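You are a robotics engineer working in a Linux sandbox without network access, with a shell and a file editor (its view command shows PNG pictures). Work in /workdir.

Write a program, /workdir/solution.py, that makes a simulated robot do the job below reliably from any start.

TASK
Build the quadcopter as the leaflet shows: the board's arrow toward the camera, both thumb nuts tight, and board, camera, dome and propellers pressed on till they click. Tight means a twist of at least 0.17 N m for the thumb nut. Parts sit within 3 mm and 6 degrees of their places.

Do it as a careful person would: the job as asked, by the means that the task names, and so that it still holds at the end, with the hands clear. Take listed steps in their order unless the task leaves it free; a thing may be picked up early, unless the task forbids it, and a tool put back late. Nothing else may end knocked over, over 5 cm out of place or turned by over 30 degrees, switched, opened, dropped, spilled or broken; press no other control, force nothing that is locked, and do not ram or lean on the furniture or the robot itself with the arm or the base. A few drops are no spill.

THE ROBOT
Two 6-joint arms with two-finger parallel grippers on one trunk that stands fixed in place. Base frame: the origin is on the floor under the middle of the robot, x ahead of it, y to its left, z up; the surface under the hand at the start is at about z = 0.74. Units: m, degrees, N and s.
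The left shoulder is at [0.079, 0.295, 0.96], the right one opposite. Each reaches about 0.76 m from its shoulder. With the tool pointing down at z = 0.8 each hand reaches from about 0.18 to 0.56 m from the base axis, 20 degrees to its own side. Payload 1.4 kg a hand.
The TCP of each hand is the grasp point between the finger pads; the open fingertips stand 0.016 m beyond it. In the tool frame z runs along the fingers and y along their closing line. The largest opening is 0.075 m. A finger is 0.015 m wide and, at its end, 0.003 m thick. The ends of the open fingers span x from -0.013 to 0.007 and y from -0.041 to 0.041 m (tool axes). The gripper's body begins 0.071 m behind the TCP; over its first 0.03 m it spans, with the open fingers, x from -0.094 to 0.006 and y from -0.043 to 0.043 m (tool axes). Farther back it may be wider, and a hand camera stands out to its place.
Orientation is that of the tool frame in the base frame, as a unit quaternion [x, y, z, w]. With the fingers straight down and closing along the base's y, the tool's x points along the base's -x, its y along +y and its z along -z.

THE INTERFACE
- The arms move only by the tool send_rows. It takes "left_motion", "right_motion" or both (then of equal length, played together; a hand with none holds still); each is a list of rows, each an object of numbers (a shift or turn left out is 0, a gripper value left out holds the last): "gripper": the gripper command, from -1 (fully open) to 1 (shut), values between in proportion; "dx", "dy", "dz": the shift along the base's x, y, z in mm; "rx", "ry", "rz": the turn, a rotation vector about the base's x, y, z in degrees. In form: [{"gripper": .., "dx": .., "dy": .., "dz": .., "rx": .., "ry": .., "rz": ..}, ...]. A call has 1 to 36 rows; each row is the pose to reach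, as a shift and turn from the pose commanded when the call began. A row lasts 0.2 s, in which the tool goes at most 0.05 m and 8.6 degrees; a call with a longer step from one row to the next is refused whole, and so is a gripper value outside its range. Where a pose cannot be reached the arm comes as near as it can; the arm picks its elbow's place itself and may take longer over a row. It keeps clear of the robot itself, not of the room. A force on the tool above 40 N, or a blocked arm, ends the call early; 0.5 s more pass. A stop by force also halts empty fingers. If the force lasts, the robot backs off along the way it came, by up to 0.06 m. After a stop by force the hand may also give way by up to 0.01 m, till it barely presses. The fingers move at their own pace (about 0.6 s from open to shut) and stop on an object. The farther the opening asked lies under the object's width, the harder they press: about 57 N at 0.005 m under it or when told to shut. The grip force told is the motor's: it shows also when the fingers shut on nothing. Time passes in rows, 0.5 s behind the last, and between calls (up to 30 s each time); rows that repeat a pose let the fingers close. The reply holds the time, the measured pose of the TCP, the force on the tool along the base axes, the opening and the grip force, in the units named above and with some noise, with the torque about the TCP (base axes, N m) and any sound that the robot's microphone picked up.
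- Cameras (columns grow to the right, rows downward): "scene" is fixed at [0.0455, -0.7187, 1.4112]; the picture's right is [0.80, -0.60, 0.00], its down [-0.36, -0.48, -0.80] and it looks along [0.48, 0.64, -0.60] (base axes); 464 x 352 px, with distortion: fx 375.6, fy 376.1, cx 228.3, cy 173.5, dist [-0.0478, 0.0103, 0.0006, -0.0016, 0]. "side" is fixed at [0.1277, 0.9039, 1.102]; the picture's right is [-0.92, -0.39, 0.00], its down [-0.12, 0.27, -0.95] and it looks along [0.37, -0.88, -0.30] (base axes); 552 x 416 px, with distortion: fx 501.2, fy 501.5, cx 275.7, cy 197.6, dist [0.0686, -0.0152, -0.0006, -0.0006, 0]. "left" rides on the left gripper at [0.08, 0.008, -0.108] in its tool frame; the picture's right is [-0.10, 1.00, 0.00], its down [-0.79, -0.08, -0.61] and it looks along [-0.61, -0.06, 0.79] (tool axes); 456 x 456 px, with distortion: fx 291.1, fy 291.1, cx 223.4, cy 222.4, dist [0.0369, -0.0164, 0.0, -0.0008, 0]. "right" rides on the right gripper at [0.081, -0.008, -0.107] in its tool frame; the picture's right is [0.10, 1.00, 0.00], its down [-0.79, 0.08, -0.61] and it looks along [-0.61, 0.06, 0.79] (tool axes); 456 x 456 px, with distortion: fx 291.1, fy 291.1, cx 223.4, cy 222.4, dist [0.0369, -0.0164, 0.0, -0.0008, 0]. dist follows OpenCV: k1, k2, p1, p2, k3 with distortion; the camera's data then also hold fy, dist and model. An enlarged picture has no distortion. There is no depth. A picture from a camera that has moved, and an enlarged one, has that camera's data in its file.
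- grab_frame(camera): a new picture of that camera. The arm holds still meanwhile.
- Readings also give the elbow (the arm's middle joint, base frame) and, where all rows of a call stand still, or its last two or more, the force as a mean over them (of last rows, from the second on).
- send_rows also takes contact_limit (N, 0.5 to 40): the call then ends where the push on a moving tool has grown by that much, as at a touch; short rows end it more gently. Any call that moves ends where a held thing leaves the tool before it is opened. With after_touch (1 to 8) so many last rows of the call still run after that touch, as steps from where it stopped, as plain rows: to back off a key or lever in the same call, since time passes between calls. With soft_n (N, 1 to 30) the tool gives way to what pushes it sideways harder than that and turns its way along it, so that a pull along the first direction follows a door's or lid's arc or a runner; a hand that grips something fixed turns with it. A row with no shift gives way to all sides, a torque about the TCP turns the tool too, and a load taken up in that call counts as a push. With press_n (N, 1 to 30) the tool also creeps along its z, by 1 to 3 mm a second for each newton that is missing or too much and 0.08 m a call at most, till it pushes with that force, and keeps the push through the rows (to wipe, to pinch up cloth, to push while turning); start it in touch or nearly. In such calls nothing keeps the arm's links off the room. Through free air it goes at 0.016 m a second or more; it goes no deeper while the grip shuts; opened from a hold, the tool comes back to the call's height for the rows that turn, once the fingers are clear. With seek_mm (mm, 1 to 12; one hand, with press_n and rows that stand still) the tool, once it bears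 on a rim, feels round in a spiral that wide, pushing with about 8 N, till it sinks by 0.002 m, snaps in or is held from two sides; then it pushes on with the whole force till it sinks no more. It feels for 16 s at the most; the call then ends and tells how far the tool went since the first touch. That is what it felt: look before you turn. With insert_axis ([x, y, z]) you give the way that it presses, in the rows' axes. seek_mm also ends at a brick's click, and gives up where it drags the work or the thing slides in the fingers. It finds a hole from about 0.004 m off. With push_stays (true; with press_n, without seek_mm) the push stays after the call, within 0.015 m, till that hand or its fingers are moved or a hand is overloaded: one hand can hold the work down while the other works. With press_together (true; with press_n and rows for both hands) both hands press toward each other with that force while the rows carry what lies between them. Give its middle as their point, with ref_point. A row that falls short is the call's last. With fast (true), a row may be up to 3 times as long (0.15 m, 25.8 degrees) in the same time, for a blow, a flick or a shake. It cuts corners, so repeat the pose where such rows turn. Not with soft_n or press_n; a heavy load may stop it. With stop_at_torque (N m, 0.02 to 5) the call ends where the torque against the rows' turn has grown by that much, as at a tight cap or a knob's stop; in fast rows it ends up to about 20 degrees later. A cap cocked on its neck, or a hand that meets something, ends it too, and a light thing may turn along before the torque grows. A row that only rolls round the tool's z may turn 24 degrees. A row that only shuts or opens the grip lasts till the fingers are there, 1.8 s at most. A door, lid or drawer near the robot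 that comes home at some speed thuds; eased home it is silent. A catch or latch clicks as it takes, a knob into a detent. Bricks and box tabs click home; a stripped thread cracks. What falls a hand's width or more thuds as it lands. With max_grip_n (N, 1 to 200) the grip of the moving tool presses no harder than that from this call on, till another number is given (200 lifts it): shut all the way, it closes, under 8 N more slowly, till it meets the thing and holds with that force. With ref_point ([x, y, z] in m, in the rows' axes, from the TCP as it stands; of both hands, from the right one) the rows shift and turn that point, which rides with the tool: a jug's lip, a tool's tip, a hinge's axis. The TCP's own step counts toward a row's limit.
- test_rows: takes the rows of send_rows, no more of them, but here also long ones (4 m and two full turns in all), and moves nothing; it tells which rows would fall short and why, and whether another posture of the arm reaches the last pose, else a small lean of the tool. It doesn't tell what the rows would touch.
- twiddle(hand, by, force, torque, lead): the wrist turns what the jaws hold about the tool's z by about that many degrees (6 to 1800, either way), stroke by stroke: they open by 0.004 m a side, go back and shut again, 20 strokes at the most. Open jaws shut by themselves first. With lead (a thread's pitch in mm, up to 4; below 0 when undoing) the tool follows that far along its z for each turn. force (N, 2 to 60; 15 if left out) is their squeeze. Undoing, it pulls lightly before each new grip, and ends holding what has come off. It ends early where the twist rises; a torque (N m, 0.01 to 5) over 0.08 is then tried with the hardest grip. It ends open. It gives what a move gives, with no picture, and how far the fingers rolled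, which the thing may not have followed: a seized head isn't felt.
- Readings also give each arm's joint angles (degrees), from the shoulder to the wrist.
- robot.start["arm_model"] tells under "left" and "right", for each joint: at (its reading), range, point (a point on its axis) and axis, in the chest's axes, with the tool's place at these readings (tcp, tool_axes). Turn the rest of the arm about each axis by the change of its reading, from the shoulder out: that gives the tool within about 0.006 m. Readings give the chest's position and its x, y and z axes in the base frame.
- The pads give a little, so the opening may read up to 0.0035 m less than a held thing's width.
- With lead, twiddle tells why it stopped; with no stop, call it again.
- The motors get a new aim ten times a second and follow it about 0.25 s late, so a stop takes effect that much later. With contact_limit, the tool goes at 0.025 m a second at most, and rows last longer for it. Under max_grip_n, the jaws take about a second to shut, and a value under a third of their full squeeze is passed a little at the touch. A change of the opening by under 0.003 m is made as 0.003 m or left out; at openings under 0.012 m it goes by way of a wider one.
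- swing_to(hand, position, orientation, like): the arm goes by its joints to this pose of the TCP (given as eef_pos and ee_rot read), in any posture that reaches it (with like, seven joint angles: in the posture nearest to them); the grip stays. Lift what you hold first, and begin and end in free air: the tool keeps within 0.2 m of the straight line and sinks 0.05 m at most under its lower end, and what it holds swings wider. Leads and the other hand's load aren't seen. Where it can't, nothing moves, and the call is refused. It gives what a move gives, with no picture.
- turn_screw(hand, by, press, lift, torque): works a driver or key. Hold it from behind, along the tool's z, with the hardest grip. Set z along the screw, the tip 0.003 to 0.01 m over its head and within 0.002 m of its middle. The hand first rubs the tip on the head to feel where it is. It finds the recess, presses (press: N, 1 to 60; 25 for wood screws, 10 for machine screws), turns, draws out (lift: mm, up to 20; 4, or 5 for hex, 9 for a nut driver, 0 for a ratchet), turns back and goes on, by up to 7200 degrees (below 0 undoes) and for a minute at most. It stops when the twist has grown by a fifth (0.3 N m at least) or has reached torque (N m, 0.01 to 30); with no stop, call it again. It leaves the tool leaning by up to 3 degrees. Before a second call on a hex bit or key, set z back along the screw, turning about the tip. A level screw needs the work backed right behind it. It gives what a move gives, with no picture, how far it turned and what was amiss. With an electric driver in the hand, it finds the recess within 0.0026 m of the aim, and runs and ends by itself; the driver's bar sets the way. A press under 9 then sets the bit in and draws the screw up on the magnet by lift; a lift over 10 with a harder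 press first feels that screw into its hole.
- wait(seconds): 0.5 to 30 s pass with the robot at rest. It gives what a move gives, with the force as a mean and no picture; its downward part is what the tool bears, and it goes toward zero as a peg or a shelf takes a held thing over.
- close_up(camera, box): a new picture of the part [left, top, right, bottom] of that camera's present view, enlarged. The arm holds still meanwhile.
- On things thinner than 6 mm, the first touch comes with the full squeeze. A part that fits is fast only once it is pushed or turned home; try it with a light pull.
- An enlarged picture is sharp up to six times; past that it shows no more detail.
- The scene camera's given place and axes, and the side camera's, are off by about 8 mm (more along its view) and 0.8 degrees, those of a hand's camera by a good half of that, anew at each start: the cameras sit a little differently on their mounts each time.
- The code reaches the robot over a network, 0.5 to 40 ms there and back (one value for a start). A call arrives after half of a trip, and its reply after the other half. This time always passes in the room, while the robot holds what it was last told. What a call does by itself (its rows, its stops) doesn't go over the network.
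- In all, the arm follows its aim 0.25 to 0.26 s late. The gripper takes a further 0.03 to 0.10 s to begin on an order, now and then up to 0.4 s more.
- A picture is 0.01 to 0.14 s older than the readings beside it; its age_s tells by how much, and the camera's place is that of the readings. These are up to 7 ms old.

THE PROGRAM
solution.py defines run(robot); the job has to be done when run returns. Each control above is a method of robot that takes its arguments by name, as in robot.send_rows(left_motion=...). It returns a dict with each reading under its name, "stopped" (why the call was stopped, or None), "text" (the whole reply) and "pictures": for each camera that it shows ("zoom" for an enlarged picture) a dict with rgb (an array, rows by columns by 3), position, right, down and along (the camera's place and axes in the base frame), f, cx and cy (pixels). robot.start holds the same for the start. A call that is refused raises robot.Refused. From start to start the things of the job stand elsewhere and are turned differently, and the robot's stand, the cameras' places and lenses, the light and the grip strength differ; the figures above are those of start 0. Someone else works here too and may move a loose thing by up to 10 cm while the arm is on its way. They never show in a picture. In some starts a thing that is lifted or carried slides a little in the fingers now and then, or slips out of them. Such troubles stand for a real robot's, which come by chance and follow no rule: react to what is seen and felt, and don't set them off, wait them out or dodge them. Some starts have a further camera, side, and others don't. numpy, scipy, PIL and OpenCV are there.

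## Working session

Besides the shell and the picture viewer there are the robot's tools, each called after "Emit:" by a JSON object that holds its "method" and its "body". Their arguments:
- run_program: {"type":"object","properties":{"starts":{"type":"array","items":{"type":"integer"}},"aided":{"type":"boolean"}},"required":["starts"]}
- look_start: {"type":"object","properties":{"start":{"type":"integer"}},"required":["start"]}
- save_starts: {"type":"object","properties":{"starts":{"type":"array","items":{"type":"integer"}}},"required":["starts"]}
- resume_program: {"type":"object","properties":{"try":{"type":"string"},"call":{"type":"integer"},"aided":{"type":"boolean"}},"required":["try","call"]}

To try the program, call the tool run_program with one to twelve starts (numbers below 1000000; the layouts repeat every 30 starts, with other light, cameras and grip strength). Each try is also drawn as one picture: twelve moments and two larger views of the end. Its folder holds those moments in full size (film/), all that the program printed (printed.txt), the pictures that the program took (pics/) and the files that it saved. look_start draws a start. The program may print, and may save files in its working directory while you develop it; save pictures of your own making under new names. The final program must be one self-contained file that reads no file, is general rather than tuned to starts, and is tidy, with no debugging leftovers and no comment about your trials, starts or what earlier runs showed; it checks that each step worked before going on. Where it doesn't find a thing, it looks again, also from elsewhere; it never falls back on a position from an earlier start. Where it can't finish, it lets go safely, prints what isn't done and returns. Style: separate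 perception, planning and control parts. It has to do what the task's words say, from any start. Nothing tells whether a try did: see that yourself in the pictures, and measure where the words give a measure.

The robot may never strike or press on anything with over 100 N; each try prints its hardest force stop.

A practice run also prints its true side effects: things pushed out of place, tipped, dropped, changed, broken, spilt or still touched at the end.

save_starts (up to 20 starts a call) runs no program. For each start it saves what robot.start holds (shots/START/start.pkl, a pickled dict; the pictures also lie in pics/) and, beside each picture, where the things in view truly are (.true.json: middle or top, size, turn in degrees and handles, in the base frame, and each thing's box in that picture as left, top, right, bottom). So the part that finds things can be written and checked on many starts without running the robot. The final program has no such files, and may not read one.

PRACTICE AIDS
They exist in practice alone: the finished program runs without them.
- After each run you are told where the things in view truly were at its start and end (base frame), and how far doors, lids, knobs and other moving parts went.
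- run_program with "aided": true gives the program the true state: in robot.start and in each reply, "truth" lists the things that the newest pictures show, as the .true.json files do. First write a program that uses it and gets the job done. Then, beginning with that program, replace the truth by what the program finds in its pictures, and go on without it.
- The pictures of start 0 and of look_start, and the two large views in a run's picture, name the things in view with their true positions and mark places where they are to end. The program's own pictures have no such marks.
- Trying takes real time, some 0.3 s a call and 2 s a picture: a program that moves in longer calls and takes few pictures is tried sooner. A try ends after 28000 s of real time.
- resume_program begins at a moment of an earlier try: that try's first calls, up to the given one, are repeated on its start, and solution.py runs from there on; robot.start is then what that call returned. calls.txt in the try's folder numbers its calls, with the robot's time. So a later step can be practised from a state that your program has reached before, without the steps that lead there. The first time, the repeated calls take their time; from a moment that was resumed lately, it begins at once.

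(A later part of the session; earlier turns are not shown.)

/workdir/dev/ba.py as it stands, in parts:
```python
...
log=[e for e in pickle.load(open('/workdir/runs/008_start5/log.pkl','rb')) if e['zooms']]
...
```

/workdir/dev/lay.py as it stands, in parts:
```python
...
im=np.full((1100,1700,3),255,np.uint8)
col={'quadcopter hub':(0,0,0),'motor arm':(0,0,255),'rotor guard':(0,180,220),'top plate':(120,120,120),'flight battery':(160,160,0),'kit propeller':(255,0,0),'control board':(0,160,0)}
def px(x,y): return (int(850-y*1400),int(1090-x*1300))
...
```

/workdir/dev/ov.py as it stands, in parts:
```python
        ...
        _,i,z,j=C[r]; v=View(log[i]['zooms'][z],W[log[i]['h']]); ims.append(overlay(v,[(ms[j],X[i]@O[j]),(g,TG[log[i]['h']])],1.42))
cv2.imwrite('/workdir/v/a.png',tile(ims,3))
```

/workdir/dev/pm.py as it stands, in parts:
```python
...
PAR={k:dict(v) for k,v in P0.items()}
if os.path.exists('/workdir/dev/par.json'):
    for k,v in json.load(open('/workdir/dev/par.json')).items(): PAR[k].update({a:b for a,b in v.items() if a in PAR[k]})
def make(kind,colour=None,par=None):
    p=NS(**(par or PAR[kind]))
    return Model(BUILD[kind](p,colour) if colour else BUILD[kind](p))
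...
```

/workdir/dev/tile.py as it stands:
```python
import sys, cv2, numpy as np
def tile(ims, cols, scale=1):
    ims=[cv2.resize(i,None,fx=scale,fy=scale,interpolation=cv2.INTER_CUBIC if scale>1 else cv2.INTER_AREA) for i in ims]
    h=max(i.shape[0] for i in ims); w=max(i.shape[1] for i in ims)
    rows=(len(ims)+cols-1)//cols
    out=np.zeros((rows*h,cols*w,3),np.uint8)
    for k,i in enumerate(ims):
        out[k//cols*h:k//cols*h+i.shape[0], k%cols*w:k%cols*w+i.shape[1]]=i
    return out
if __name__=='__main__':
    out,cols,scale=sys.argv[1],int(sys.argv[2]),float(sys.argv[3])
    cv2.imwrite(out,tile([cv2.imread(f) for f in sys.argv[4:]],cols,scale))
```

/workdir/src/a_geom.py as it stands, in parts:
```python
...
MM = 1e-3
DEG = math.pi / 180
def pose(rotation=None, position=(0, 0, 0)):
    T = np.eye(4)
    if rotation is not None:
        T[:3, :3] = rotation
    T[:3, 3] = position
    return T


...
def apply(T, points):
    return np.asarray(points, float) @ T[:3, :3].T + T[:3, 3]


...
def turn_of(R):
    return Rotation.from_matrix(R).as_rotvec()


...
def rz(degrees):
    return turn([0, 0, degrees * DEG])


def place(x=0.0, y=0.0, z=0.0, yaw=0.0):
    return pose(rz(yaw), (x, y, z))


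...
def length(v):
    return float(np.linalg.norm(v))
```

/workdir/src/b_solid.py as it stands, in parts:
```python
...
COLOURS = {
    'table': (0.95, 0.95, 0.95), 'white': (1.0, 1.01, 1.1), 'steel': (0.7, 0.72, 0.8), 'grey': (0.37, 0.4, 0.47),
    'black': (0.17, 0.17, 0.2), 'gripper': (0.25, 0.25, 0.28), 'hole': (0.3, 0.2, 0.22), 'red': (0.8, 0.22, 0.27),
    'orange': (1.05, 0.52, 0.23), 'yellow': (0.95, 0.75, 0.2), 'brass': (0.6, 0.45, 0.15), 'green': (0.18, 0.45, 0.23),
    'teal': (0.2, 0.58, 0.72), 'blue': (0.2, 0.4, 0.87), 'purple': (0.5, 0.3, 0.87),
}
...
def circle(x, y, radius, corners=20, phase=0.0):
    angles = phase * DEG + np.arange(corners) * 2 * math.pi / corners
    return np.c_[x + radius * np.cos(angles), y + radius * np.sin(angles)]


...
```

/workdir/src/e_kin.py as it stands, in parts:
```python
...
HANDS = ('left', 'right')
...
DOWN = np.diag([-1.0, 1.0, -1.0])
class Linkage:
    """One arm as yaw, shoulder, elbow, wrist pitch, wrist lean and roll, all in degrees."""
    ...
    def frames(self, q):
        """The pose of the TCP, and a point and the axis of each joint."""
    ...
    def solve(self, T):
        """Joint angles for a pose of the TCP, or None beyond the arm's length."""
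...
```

```bash
cd /workdir && python3 - <<'EOF'
import pickle,numpy as np
for s in (0,5,11,17):
    st=pickle.load(open(f'shots/{s}/start.pkl','rb'))
    print(st['chest position'],st['chest axes'],st['left_eef_pos'],st['right_eef_pos'])
    print(st['arm_model']['left'])
print([k for k in st]); print(st['text'] if 'text' in st else '')
EOF
```

```text
[0.0001, -0.0, 0.9602] [[1.0, -0.0004, 0.0], [0.0004, 1.0, 0.0], [0.0, 0.0, 1.0]] [0.3305, 0.2181, 0.9621] [0.2558, -0.0934, 1.0101]
{'at': [14.71, 11.62, 0.0, 95.84, 72.57, 90.32, 14.81], 'range': [[-148.0, 173.0], [-88.0, 118.0], [0.0, 0.0], [2.0, 175.0], [-88.0, 88.0], [2.0, 178.0], [-118.0, 118.0]], 'point': [[0.06, 0.3, -0.0409], [0.0793, 0.2949, 0.0], [0.0793, 0.2949, 0.0], [0.1308, 0.2814, 0.2586], [0.3743, 0.2175, 0.2423], [0.4124, 0.2075, 0.1683], [0.3742, 0.2177, 0.133]], 'axis': [[0.0, 0.0, -1.0], [0.2539, 0.9672, 0.0], [0.0, 0.0, 0.0], [0.2539, 0.9672, 0.0], [0.2539, 0.9672, 0.0], [0.9672, -0.2539, -0.0006], [-0.0008, -0.0055, 1.0]], 'slides': [False, False, False, False, False, False, False], 'tcp': [0.3304, 0.2184, 0.002], 'tool_axes': [[-1.0, -0.0018, -0.0008], [-0.0018, 1.0, 0.0055], [0.0008, 0.0055, -1.0]]}
[-0.0001, 0.0001, 0.9599] [[1.0, -0.0004, 0.0], [0.0004, 1.0, 0.0], [0.0, 0.0, 1.0]] [0.3719, 0.205, 0.9608] [0.2538, -0.0938, 0.996]
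{'at': [14.75, 21.53, 0.0, 83.27, 75.36, 89.59, 14.7], 'range': [[-148.0, 173.0], [-88.0, 118.0], [0.0, 0.0], [2.0, 175.0], [-88.0, 88.0], [2.0, 178.0], [-118.0, 118.0]], 'point': [[0.06, 0.3, -0.0409], [0.0793, 0.2949, 0.0], [0.0793, 0.2949, 0.0], [0.173, 0.2702, 0.2456], [0.4169, 0.206, 0.241], [0.4549, 0.196, 0.1669], [0.4166, 0.2059, 0.1317]], 'axis': [[0.0, 0.0, -1.0], [0.2546, 0.9671, 0.0], [0.0, 0.0, 0.0], [0.2546, 0.9671, 0.0], [0.2546, 0.9671, 0.0], [0.967, -0.2546, -0.0029], [0.0047, 0.0062, 1.0]], 'slides': [False, False, False, False, False, False, False], 'tcp': [0.3719, 0.2051, 0.0009], 'tool_axes': [[-1.0, 0.0009, 0.0047], [0.0008, 1.0, -0.0062], [-0.0047, -0.0062, -1.0]]}
[-0.0002, -0.0, 0.9602] [[1.0, -0.0004, 0.0], [0.0004, 1.0, 0.0], [0.0, 0.0, 1.0]] [0.2718, 0.0334, 0.9852] [0.3592, -0.2578, 0.9616]
{'at': [46.31, 21.39, 0.0, 77.83, 80.34, 90.23, 46.17], 'range': [[-148.0, 173.0], [-88.0, 118.0], [0.0, 0.0], [2.0, 175.0], [-88.0, 88.0], [2.0, 178.0], [-118.0, 118.0]], 'point': [[0.06, 0.3, -0.0409], [0.0738, 0.2855, 0.0], [0.0738, 0.2855, 0.0], [0.1403, 0.2159, 0.2458], [0.314, 0.0341, 0.2658], [0.3417, 0.0052, 0.1921], [0.3147, 0.0336, 0.1565]], 'axis': [[0.0, 0.0, -1.0], [0.723, 0.6908, 0.0], [0.0, 0.0, 0.0], [0.723, 0.6908, 0.0], [0.723, 0.6908, 0.0], [0.6908, -0.723, 0.0076], [-0.0081, 0.0027, 1.0]], 'slides': [False, False, False, False, False, False, False], 'tcp': [0.2718, 0.0334, 0.0251], 'tool_axes': [[-1.0, 0.0024, -0.0081], [0.0024, 1.0, -0.0027], [0.0081, -0.0027, -1.0]]}
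[0.0001, -0.0002, 0.9599] [[1.0, -0.0004, 0.0], [0.0004, 1.0, 0.0], [0.0, 0.0, 1.0]] [0.3343, 0.2105, 0.9616] [0.2757, -0.4425, 0.9847]
{'at': [15.82, 13.07, 0.0, 94.26, 72.91, 90.24, 15.74], 'range': [[-148.0, 173.0], [-88.0, 118.0], [0.0, 0.0], [2.0, 175.0], [-88.0, 88.0], [2.0, 178.0], [-118.0, 118.0]], 'point': [[0.06, 0.3, -0.0409], [0.0792, 0.2945, 0.0], [0.0792, 0.2945, 0.0], [0.1367, 0.2783, 0.2572], [0.3789, 0.2096, 0.2415], [0.4166, 0.199, 0.1673], [0.3785, 0.2099, 0.1322]], 'axis': [[0.0, 0.0, -1.0], [0.2725, 0.9621, 0.0], [0.0, 0.0, 0.0], [0.2725, 0.9621, 0.0], [0.2725, 0.9621, 0.0], [0.9621, -0.2725, -0.0043], [0.003, -0.0052, 1.0]], 'slides': [False, False, False, False, False, False, False], 'tcp': [0.3341, 0.2107, 0.0013], 'tool_axes': [[-1.0, 0.0012, 0.003], [0.0012, 1.0, 0.0052], [-0.003, 0.0052, -1.0]]}
['stopped', 'text', 't', 'left_eef_pos', 'left_ee_rot', 'left_force', 'left_torque', 'left_width', 'left_grasp_force', 'left_joint angles', 'left_elbow', 'right_eef_pos', 'right_ee_rot', 'right_force', 'right_torque', 'right_width', 'right_grasp_force', 'right_joint angles', 'right_elbow', 'chest position', 'chest axes', 'pictures', 'arm_model']
t: 0.0
left_eef_pos: [0.3343, 0.2105, 0.9616]
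left_ee_rot: [0.001, 1.0, 0.003, -0.002]
left_force: [-0.3, 0.1, 0.1]
left_torque: [0.03, -0.03, -0.01]
left_width: 0.075
left_grasp_force: 0.0
left_joint angles: [15.8, 13.1, 0.0, 94.3, 72.9, 90.2, 15.7]
left_elbow: [0.137, 0.2779, 1.217]
right_eef_pos: [0.2757, -0.4425, 0.9847]
right_ee_rot: [0.001, 1.0, -0.008, 0.001]
right_force: [-0.1, 0.5, -0.2]
right_torque: [-0.05, 0.01, 0.0]
right_width: 0.075
right_grasp_force: 0.0
right_joint angles: [-28.3, 4.8, 0.0, 98.5, 76.2, 90.7, -28.2]
right_elbow: [0.097, -0.32, 1.2231]
chest position: [0.0001, -0.0002, 0.9599]
chest axes: [[1.0, -0.0004, 0.0], [0.0004, 1.0, 0.0], [0.0, 0.0, 1.0]]
```

```bash
cd /workdir && cat > dev/lay2.py <<'EOF'
import sys; sys.path.insert(0,'/workdir/dev')
from pm import *
from tile import tile
import pickle
A=pickle.load(open('/workdir/dev/allt.pkl','rb'))
KIND={'quadcopter hub':('hub',0),'motor arm':('arm',.0325),'rotor guard':('guard',-.015),'top plate':('plate',0),'flight battery':('battery',0),'kit propeller':('prop',0),'control board':('board',0)}
ims=[]; far={}
for s in range(30):
    im=np.full((300,480,3),255,np.uint8)
    px=lambda p:np.c_[240-p[:,1]*360,360-p[:,0]*400*.9-10].round().astype(np.int32)
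    for y in(-.3,.3):
        for r in(.53,.62): cv2.circle(im,tuple(map(int,px(np.array([[.06,y]]))[0])),int(r*360),(170,255,170),1)
    cv2.line(im,(0,278),(480,278),(200,200,200))
    for t in A[s]:
        if t['name'] not in KIND: continue
        k,o=KIND[t['name']]; T=place(*t['centre'][:2],.74,t['yaw'])@place(o)
        for so in make(k).solids:
            c=tuple(int(min(255,x*220)) for x in COLOURS[so.colour][::-1])
            cv2.fillConvexPoly(im,cv2.convexHull(px(apply(T,so.rings.reshape(-1,3)*MM))),c)
        far.setdefault(k,[]).append(min(length(T[:2,3]-[.06,y]) for y in(-.3,.3)))
    cv2.putText(im,str(s),(5,20),0,.7,(0,0,0)); ims.append(im[30:])
for k,v in far.items(): print(k,np.percentile(v,[0,50,75,90,95,100]).round(3))
for i,im in enumerate(ims): cv2.putText(im,str(i),(5,20),0,.7,(0,0,0))
cv2.imwrite('/workdir/v/a.png',tile(ims[:16],4)); cv2.imwrite('/workdir/v/b.png',tile(ims[16:],4))
EOF
python3 dev/lay2.py
```

```text
hub [0.327 0.494 0.514 0.537 0.545 0.565]
arm [0.191 0.352 0.407 0.425 0.487 0.659]
guard [0.409 0.542 0.587 0.628 0.674 0.755]
plate [0.369 0.441 0.474 0.494 0.497 0.515]
battery [0.228 0.448 0.567 0.618 0.634 0.67 ]
prop [0.213 0.363 0.413 0.474 0.499 0.714]
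board [0.212 0.365 0.394 0.493 0.606 0.635]
```

View /workdir/v/a.png

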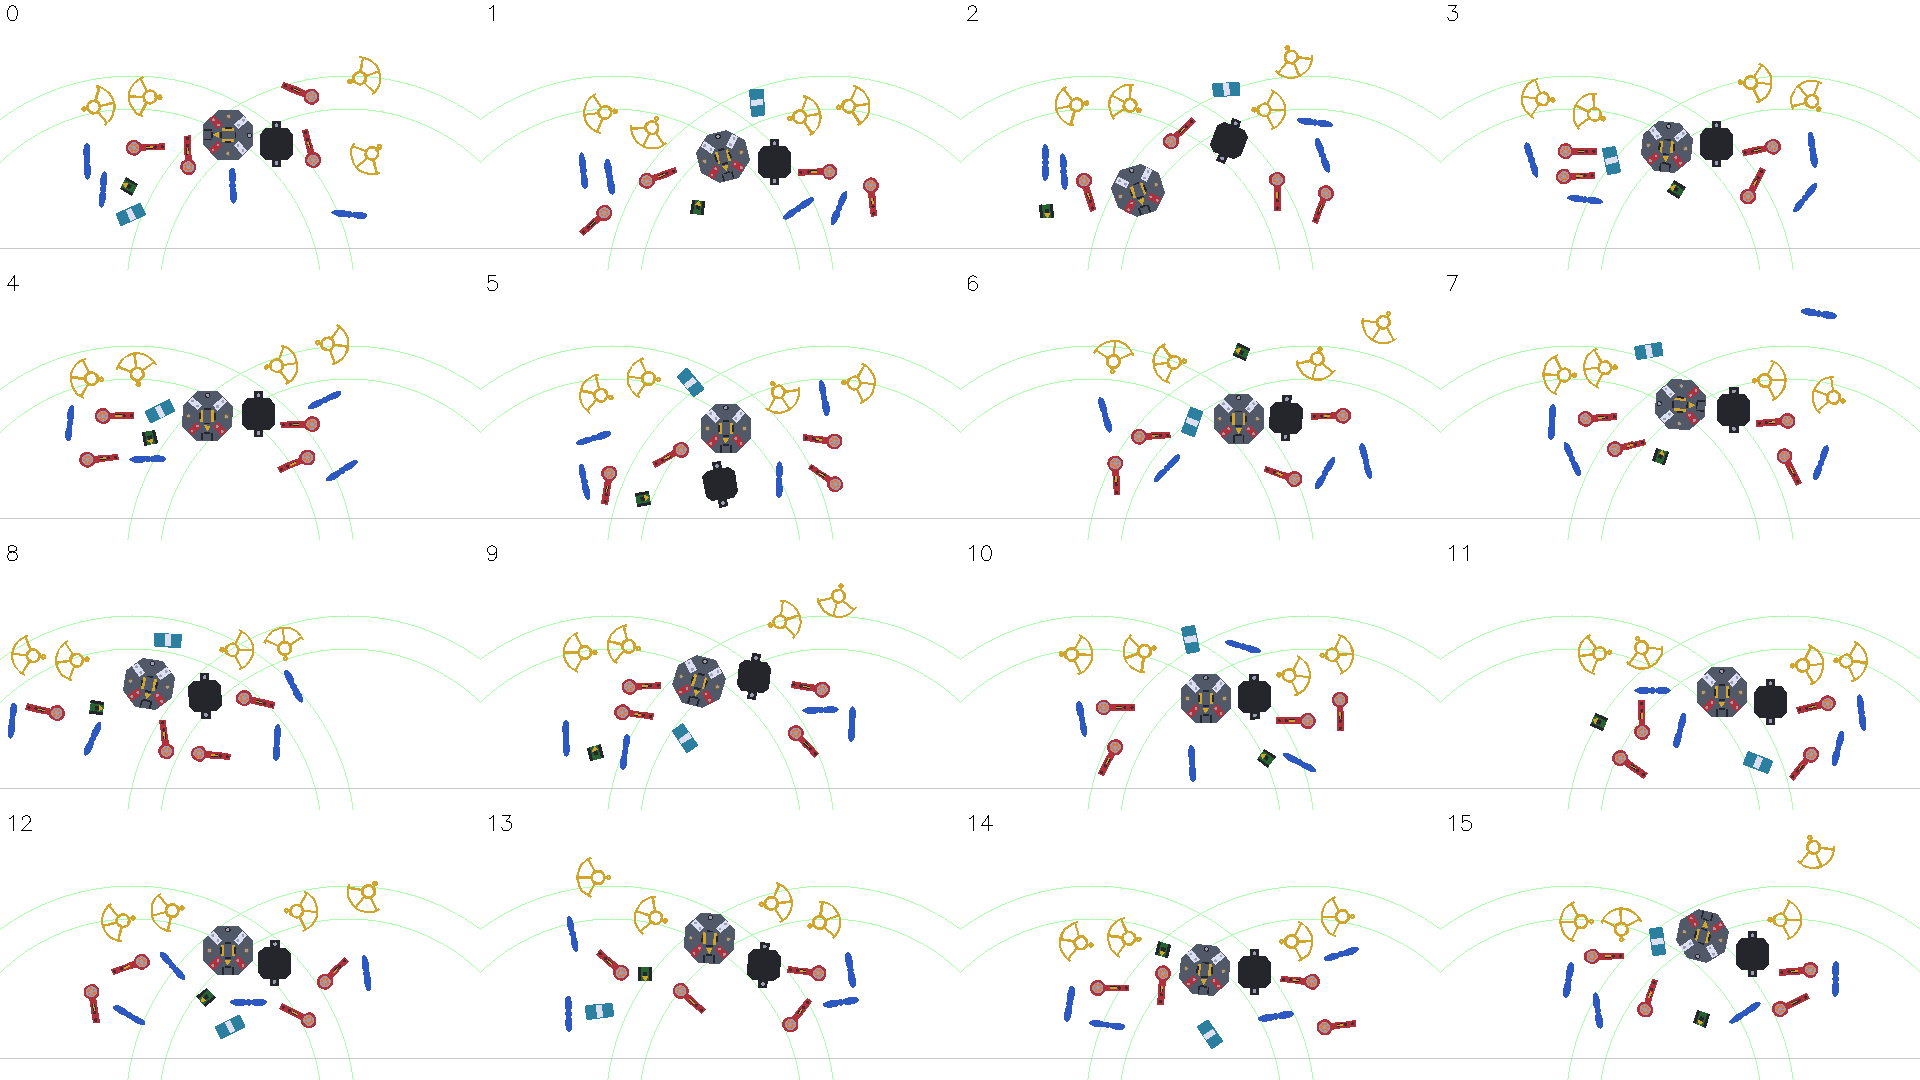

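View /workdir/v/b.png

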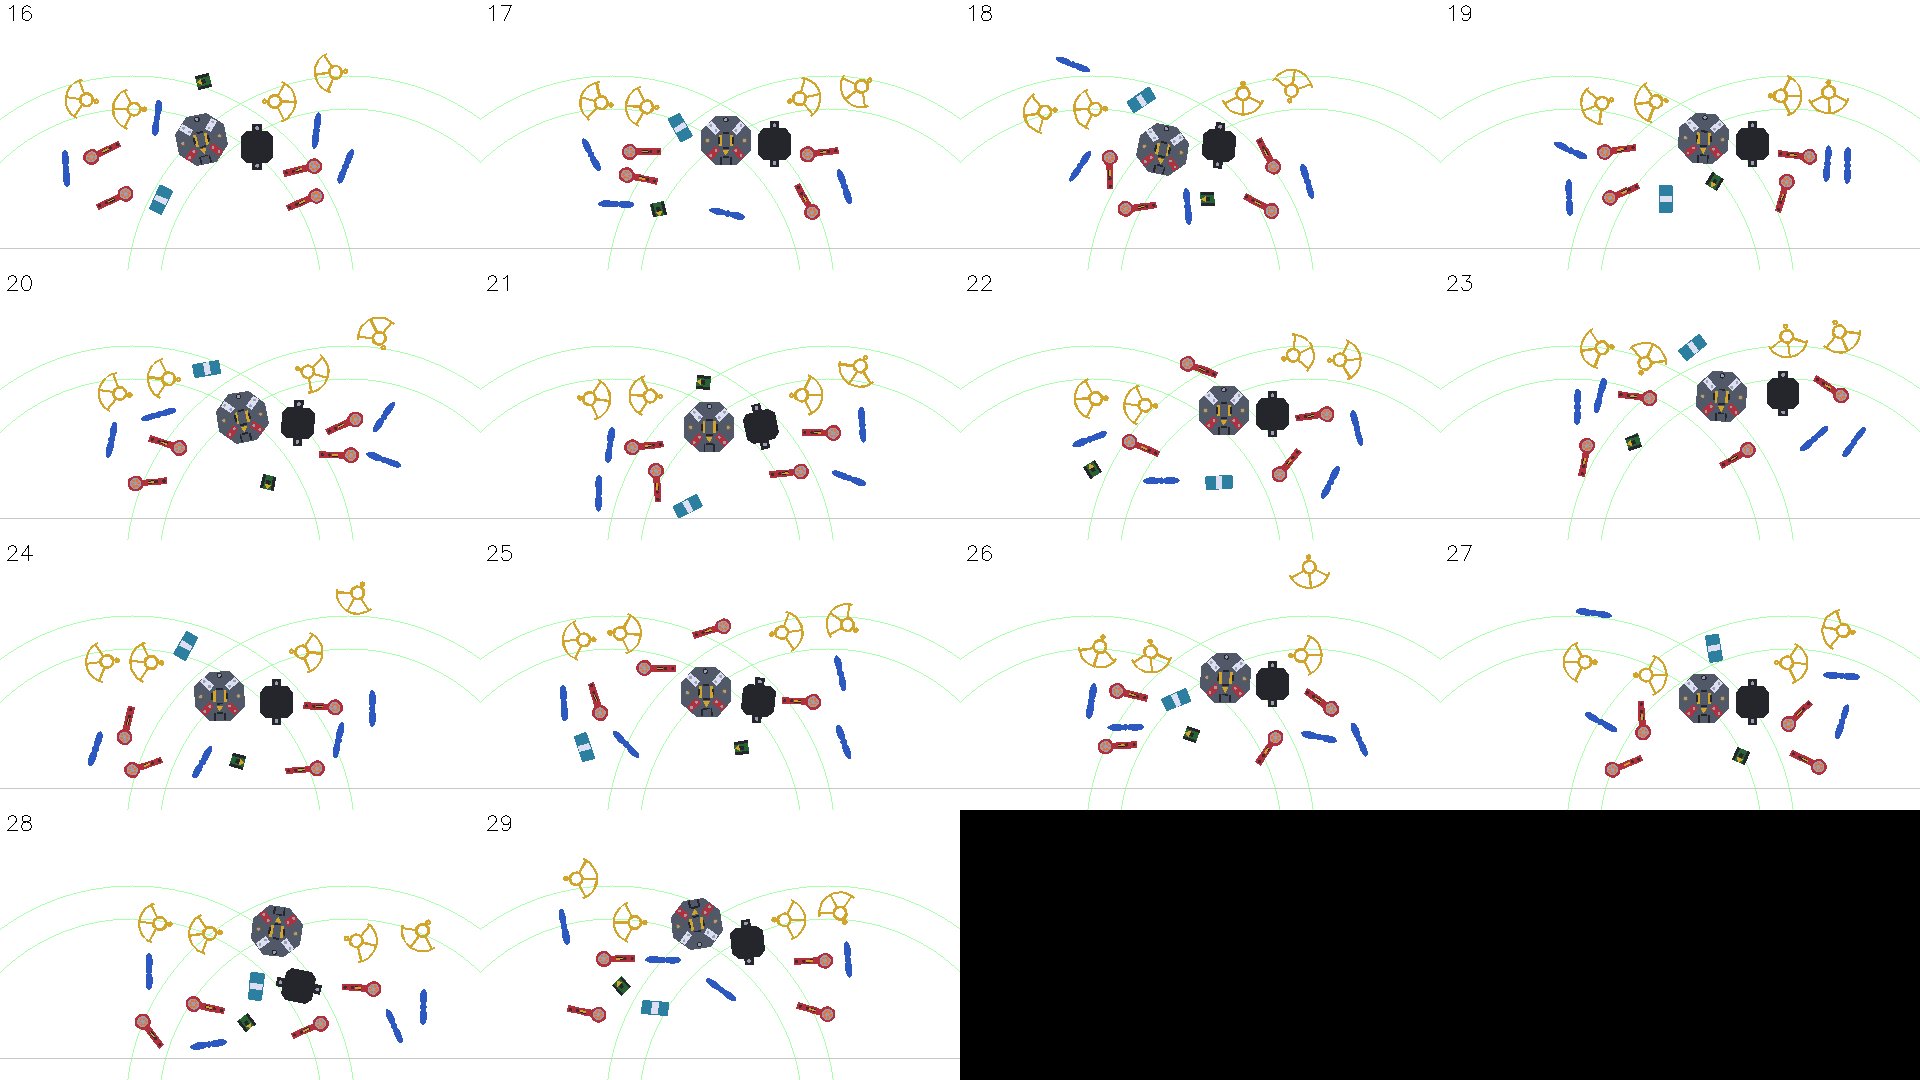

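```bash
cd /workdir
cat src/a_geom.py src/e_kin.py > solution.py; cat >> solution.py <<'EOF'
import pickle,time
def tool(r,h): return pose(Rotation.from_quat(r[h+'_ee_rot']).as_matrix(),r[h+'_eef_pos'])
def run(robot):
    t0=time.time()
    st=robot.start; rng=np.random.default_rng(0); log=[]
    L={h:Linkage(st['arm_model'][h],np.array(st['chest position'])) for h in HANDS}
    cmd={'left':pose(rz(20)@DOWN,[.36,.14,.88]),'right':pose(rz(30)@DOWN,[.45,-.2,.88])}
    for h in HANDS:
        r=robot.swing_to(hand=h,position=cmd[h][:3,3].tolist(),orientation=Rotation.from_matrix(cmd[h][:3,:3]).as_quat().tolist())
    print(r['text'])
    q={h:L[h].solve(cmd[h]) for h in HANDS}
    def step(d,n=1,hold=0):
        a={}
        for h in HANDS:
            q[h]=q[h]+d; T=L[h].frames(q[h])[0]
            s=np.r_[(T[:3,3]-cmd[h][:3,3])/MM,turn_of(T[:3,:3]@cmd[h][:3,:3].T)/DEG]
            a[h+'_motion']=[dict(zip(('dx','dy','dz','rx','ry','rz'),(s*min(1,(k+1)/n)).tolist())) for k in range(n+hold)]; cmd[h]=T
        r=robot.send_rows(**a); log.append(dict(q=dict(q),r=r,cmd=dict(cmd),n=n)); return r
    for k in range(10): r=step(np.ones(6)*.1)
    print(r['text'])
    for k in range(12): step(-np.ones(6)*.1)
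    for k in range(4): step(np.zeros(6))
    for s in(.3,.6,1,2):
        for k in range(6): step(rng.choice([-1,1],6)*s)
    for s in(1,2):
        for k in range(6): step(rng.choice([-1,1],6)*s,4)
    r=robot.wait(seconds=3); log.append(dict(q=dict(q),r=r,cmd=dict(cmd),n=0))
    print(robot.grab_frame(camera='left')['pictures']['left']['right'])
    pickle.dump(log,open('log.pkl','wb')); print('real',t0,time.time())
EOF
```

```text
(no output)
```

Emit:
{"method": "run_program", "body": {"starts": [5,6,7]}}

```text
start 5: the program ran to its end; ended at 58 s after 66 calls; force stops 0; side effects: none; picture: runs/009_start5/film.png
truly, at the start (base frame, m): quadcopter hub middle [0.45, -0.015, 0.773], turned -90.0 degrees; motor arm middle [0.314, -0.292, 0.765], turned -125.0 degrees; rotor guard middle [0.539, -0.169, 0.754], turned -147.0 degrees; motor arm middle [0.293, 0.314, 0.765], turned -8.0 degrees; rotor guard middle [0.59, 0.215, 0.754], turned 85.0 degrees; motor arm middle [0.375, 0.138, 0.765], turned -61.0 degrees; rotor guard middle [0.546, 0.347, 0.754], turned 77.0 degrees; motor arm middle [0.418, -0.284, 0.765], turned -97.0 degrees; rotor guard middle [0.576, -0.386, 0.754], turned -92.0 degrees; top plate middle [0.295, 0.001, 0.748], turned 9.0 degrees; flight battery middle [0.577, 0.084, 0.755], turned -49.0 degrees; kit propeller middle [0.534, -0.288, 0.748], turned 10.0 degrees; kit propeller middle [0.423, 0.352, 0.748], turned -73.0 degrees; kit propeller middle [0.302, 0.378, 0.748], turned -169.0 degrees; kit propeller middle [0.308, -0.163, 0.748], turned 179.0 degrees; control board middle [0.255, 0.216, 0.745], turned 9.0 degrees
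truly, at the end (base frame, m): quadcopter hub middle [0.45, -0.015, 0.773], turned -90.0 degrees; motor arm middle [0.314, -0.292, 0.765], turned -125.0 degrees; rotor guard middle [0.539, -0.169, 0.754], turned -147.0 degrees; motor arm middle [0.293, 0.314, 0.765], turned -8.0 degrees; rotor guard middle [0.59, 0.215, 0.754], turned 85.0 degrees; motor arm middle [0.375, 0.138, 0.765], turned -61.0 degrees; rotor guard middle [0.546, 0.347, 0.754], turned 77.0 degrees; motor arm middle [0.418, -0.284, 0.765], turned -97.0 degrees; rotor guard middle [0.576, -0.386, 0.754], turned -92.0 degrees; top plate middle [0.295, 0.001, 0.748], turned 9.0 degrees; flight battery middle [0.577, 0.084, 0.755], turned -49.0 degrees; kit propeller middle [0.534, -0.288, 0.748], turned 10.0 degrees; kit propeller middle [0.423, 0.352, 0.748], turned -73.0 degrees; kit propeller middle [0.302, 0.378, 0.748], turned -169.0 degrees; kit propeller middle [0.308, -0.163, 0.748], turned 179.0 degrees; control board middle [0.255, 0.216, 0.745], turned 9.0 degrees
t: 2.0
left_eef_pos: [0.3607, 0.1387, 0.8823]
left_ee_rot: [-0.173, 0.985, -0.002, 0.0]
left_force: [-2.4, -0.3, 2.0]
left_torque: [-0.04, 0.01, -0.03]
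left_width: 0.0751
left_grasp_force: 0.0
left_joint angles: [23.1, 24.9, 0.0, 96.6, 58.4, 89.8, 42.9]
left_elbow: [0.1811, 0.2491, 1.1987]
right_eef_pos: [0.4493, -0.2021, 0.8789]
right_ee_rot: [-0.255, 0.967, 0.002, -0.002]
right_force: [-7.0, -2.8, -2.7]
right_torque: [-0.01, -0.04, -0.07]
right_width: 0.0751
right_grasp_force: 0.1
right_joint angles: [15.5, 41.8, 0.0, 70.6, 67.9, 89.8, -14.1]
right_elbow: [0.249, -0.248, 1.157]
chest position: [-0.0001, 0.0001, 0.9599]
chest axes: [[1.0, 0.0, 0.0], [0.0, 1.0, 0.0], [0.0, 0.0, 1.0]]
t: 9.1
left_eef_pos: [0.3519, 0.1472, 0.8738]
left_ee_rot: [-0.176, 0.984, 0.005, -0.023]
left_force: [-0.1, 0.1, -0.2]
left_torque: [0.02, -0.02, 0.0]
left_width: 0.0751
left_grasp_force: 0.0
left_joint angles: [22.0, 25.6, 0.0, 98.1, 58.8, 89.1, 42.2]
left_elbow: [0.1842, 0.25, 1.198]
right_eef_pos: [0.4394, -0.1989, 0.8718]
right_ee_rot: [-0.259, 0.966, -0.007, -0.027]
right_force: [-3.5, -1.1, -0.1]
right_torque: [0.08, -0.02, -0.01]
right_width: 0.0751
right_grasp_force: 0.1
right_joint angles: [16.7, 42.9, 0.0, 71.0, 69.2, 90.7, -13.3]
right_elbow: [0.2509, -0.243, 1.153]
left joints allow a turn about the tool's z of: [170.0, -70.0]
right joints allow a turn about the tool's z of: [130.0, -100.0]
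chest position: [-0.0001, 0.0001, 0.9599]
chest axes: [[1.0, 0.0, 0.0], [0.0, 1.0, 0.0], [0.0, 0.0, 1.0]]
[-0.3211  0.9413  0.1034]
real 1798480837.3810961 1798480885.4124687

start 6: the program ran to its end; ended at 60 s after 66 calls; force stops 0; side effects: none; picture: runs/009_start6/film.png
truly, at the start (base frame, m): quadcopter hub middle [0.477, -0.106, 0.773], turned -90.0 degrees; motor arm middle [0.32, -0.23, 0.765], turned -109.0 degrees; rotor guard middle [0.629, -0.321, 0.754], turned 166.0 degrees; motor arm middle [0.32, 0.235, 0.765], turned 3.0 degrees; rotor guard middle [0.632, 0.088, 0.754], turned 96.0 degrees; motor arm middle [0.429, 0.138, 0.765], turned 93.0 degrees; rotor guard middle [0.651, 0.241, 0.754], turned -4.0 degrees; motor arm middle [0.485, -0.363, 0.765], turned -89.0 degrees; rotor guard middle [0.732, -0.5, 0.754], turned 149.0 degrees; top plate middle [0.479, -0.238, 0.748], turned -2.0 degrees; flight battery middle [0.468, 0.023, 0.755], turned -110.0 degrees; kit propeller middle [0.359, -0.459, 0.748], turned 14.0 degrees; kit propeller middle [0.34, 0.093, 0.748], turned 136.0 degrees; kit propeller middle [0.488, 0.265, 0.748], turned 16.0 degrees; kit propeller middle [0.326, -0.346, 0.748], turned -30.0 degrees; control board middle [0.662, -0.114, 0.745], turned 158.0 degrees
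truly, at the end (base frame, m): quadcopter hub middle [0.477, -0.106, 0.773], turned -90.0 degrees; motor arm middle [0.32, -0.23, 0.765], turned -109.0 degrees; rotor guard middle [0.629, -0.321, 0.754], turned 166.0 degrees; motor arm middle [0.32, 0.235, 0.765], turned 3.0 degrees; rotor guard middle [0.632, 0.088, 0.754], turned 96.0 degrees; motor arm middle [0.429, 0.138, 0.765], turned 93.0 degrees; rotor guard middle [0.651, 0.241, 0.754], turned -4.0 degrees; motor arm middle [0.485, -0.363, 0.765], turned -89.0 degrees; rotor guard middle [0.732, -0.5, 0.754], turned 149.0 degrees; top plate middle [0.479, -0.238, 0.748], turned -2.0 degrees; flight battery middle [0.468, 0.023, 0.755], turned -110.0 degrees; kit propeller middle [0.359, -0.459, 0.748], turned 14.0 degrees; kit propeller middle [0.34, 0.093, 0.748], turned 136.0 degrees; kit propeller middle [0.488, 0.265, 0.748], turned 16.0 degrees; kit propeller middle [0.326, -0.346, 0.748], turned -30.0 degrees; control board middle [0.662, -0.114, 0.745], turned 158.0 degrees
t: 2.2
left_eef_pos: [0.3612, 0.1419, 0.8777]
left_ee_rot: [-0.177, 0.984, 0.004, -0.002]
left_force: [1.6, -0.3, 0.0]
left_torque: [0.02, -0.02, 0.01]
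left_width: 0.0749
left_grasp_force: 0.1
left_joint angles: [22.8, 25.5, 0.0, 96.8, 58.0, 90.2, 43.1]
left_elbow: [0.183, 0.248, 1.1978]
right_eef_pos: [0.4485, -0.1999, 0.8786]
right_ee_rot: [-0.258, 0.966, 0.001, -0.001]
right_force: [4.0, 0.7, 0.3]
right_torque: [0.08, 0.09, -0.06]
right_width: 0.0749
right_grasp_force: 0.1
right_joint angles: [15.9, 41.6, 0.0, 71.0, 67.6, 89.9, -14.0]
right_elbow: [0.2479, -0.246, 1.1568]
chest position: [-0.0002, 0.0, 0.9601]
chest axes: [[1.0, 0.0001, 0.0001], [-0.0001, 1.0, 0.0], [-0.0001, 0.0, 1.0]]
t: 9.8
left_eef_pos: [0.3503, 0.1471, 0.8723]
left_ee_rot: [-0.175, 0.984, 0.007, -0.028]
left_force: [-3.2, 0.0, -1.2]
left_torque: [0.02, -0.06, 0.02]
left_width: 0.0749
left_grasp_force: 0.0
left_joint angles: [22.1, 26.0, 0.0, 98.1, 59.1, 89.0, 42.2]
left_elbow: [0.186, 0.2489, 1.1969]
right_eef_pos: [0.4397, -0.1988, 0.872]
right_ee_rot: [-0.26, 0.965, -0.007, -0.022]
right_force: [-5.4, -2.5, 0.4]
right_torque: [0.1, -0.01, 0.04]
right_width: 0.0749
right_grasp_force: 0.1
right_joint angles: [16.7, 42.4, 0.0, 71.6, 68.5, 90.7, -13.5]
right_elbow: [0.2502, -0.2429, 1.155]
left joints allow a turn about the tool's z of: [170.0, -70.0]
right joints allow a turn about the tool's z of: [130.0, -100.0]
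chest position: [-0.0002, 0.0, 0.9601]
chest axes: [[1.0, 0.0, 0.0], [0.0, 1.0, 0.0], [0.0, 0.0, 1.0]]
[-0.3176  0.9427  0.1016]
real 1798480837.3568568 1798480887.6675055

start 7: the program ran to its end; ended at 60 s after 66 calls; force stops 0; side effects: none; picture: runs/009_start7/film.png
truly, at the start (base frame, m): quadcopter hub middle [0.516, 0.001, 0.773], turned -3.0 degrees; motor arm middle [0.344, -0.304, 0.765], turned 28.0 degrees; rotor guard middle [0.584, -0.249, 0.754], turned -88.0 degrees; motor arm middle [0.4, 0.151, 0.765], turned 104.0 degrees; rotor guard middle [0.618, 0.225, 0.754], turned 93.0 degrees; motor arm middle [0.479, 0.231, 0.765], turned 94.0 degrees; rotor guard middle [0.599, 0.338, 0.754], turned 89.0 degrees; motor arm middle [0.468, -0.265, 0.765], turned -85.0 degrees; rotor guard middle [0.542, -0.411, 0.754], turned 69.0 degrees; top plate middle [0.501, -0.148, 0.748], turned 0.0 degrees; flight battery middle [0.665, 0.088, 0.755], turned -172.0 degrees; kit propeller middle [0.355, -0.39, 0.748], turned 160.0 degrees; kit propeller middle [0.365, 0.301, 0.748], turned -156.0 degrees; kit propeller middle [0.468, 0.357, 0.748], turned -3.0 degrees; kit propeller middle [0.769, -0.384, 0.748], turned -99.0 degrees; control board middle [0.372, 0.055, 0.745], turned 71.0 degrees
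truly, at the end (base frame, m): quadcopter hub middle [0.516, 0.001, 0.773], turned -3.0 degrees; motor arm middle [0.344, -0.304, 0.765], turned 28.0 degrees; rotor guard middle [0.584, -0.249, 0.754], turned -88.0 degrees; motor arm middle [0.4, 0.151, 0.765], turned 104.0 degrees; rotor guard middle [0.618, 0.225, 0.754], turned 93.0 degrees; motor arm middle [0.479, 0.231, 0.765], turned 94.0 degrees; rotor guard middle [0.599, 0.338, 0.754], turned 89.0 degrees; motor arm middle [0.468, -0.265, 0.765], turned -85.0 degrees; rotor guard middle [0.542, -0.411, 0.754], turned 69.0 degrees; top plate middle [0.501, -0.148, 0.748], turned 0.0 degrees; flight battery middle [0.665, 0.088, 0.755], turned -172.0 degrees; kit propeller middle [0.355, -0.39, 0.748], turned 160.0 degrees; kit propeller middle [0.365, 0.301, 0.748], turned -156.0 degrees; kit propeller middle [0.468, 0.357, 0.748], turned -3.0 degrees; kit propeller middle [0.769, -0.384, 0.748], turned -99.0 degrees; control board middle [0.372, 0.055, 0.745], turned 71.0 degrees
t: 2.0
left_eef_pos: [0.36, 0.1403, 0.8803]
left_ee_rot: [-0.172, 0.985, -0.001, -0.002]
left_force: [-0.6, 0.5, 0.5]
left_torque: [0.01, 0.01, 0.0]
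left_width: 0.0749
left_grasp_force: 0.1
left_joint angles: [22.9, 25.0, 0.0, 96.9, 58.2, 89.8, 42.7]
left_elbow: [0.1811, 0.2492, 1.199]
right_eef_pos: [0.4485, -0.201, 0.8754]
right_ee_rot: [-0.256, 0.967, 0.001, -0.004]
right_force: [-7.9, -1.3, -0.8]
right_torque: [0.03, -0.11, -0.09]
right_width: 0.0749
right_grasp_force: 0.1
right_joint angles: [15.8, 41.9, 0.0, 71.1, 67.4, 89.9, -14.0]
right_elbow: [0.2488, -0.247, 1.156]
chest position: [-0.0, -0.0001, 0.9599]
chest axes: [[1.0, 0.0, 0.0], [0.0, 1.0, 0.0], [0.0, 0.0, 1.0]]
t: 9.5
left_eef_pos: [0.3524, 0.146, 0.8736]
left_ee_rot: [-0.174, 0.985, 0.004, -0.023]
left_force: [0.7, -0.5, 0.8]
left_torque: [0.0, -0.03, 0.01]
left_width: 0.0749
left_grasp_force: 0.0
left_joint angles: [22.1, 25.8, 0.0, 97.9, 58.8, 89.0, 42.1]
left_elbow: [0.185, 0.2491, 1.198]
right_eef_pos: [0.4413, -0.1981, 0.8739]
right_ee_rot: [-0.26, 0.965, -0.006, -0.021]
right_force: [-0.1, -0.5, 0.7]
right_torque: [0.0, -0.01, 0.01]
right_width: 0.0749
right_grasp_force: 0.1
right_joint angles: [16.7, 42.5, 0.0, 70.9, 68.9, 90.7, -13.4]
right_elbow: [0.25, -0.243, 1.1551]
left joints allow a turn about the tool's z of: [170.0, -70.0]
right joints allow a turn about the tool's z of: [130.0, -100.0]
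chest position: [-0.0, -0.0001, 0.9599]
chest axes: [[1.0, 0.0, 0.0], [0.0, 1.0, 0.0], [0.0, 0.0, 1.0]]
[-0.3174  0.9426  0.1032]
real 1798480837.378746 1798480888.5686305
```

```bash
cd /workdir; tail -n1 runs/*/printed.txt | grep real
```

```text
real 1798480837.3810961 1798480885.4124687
real 1798480837.3568568 1798480887.6675055
real 1798480837.378746 1798480888.5686305
```

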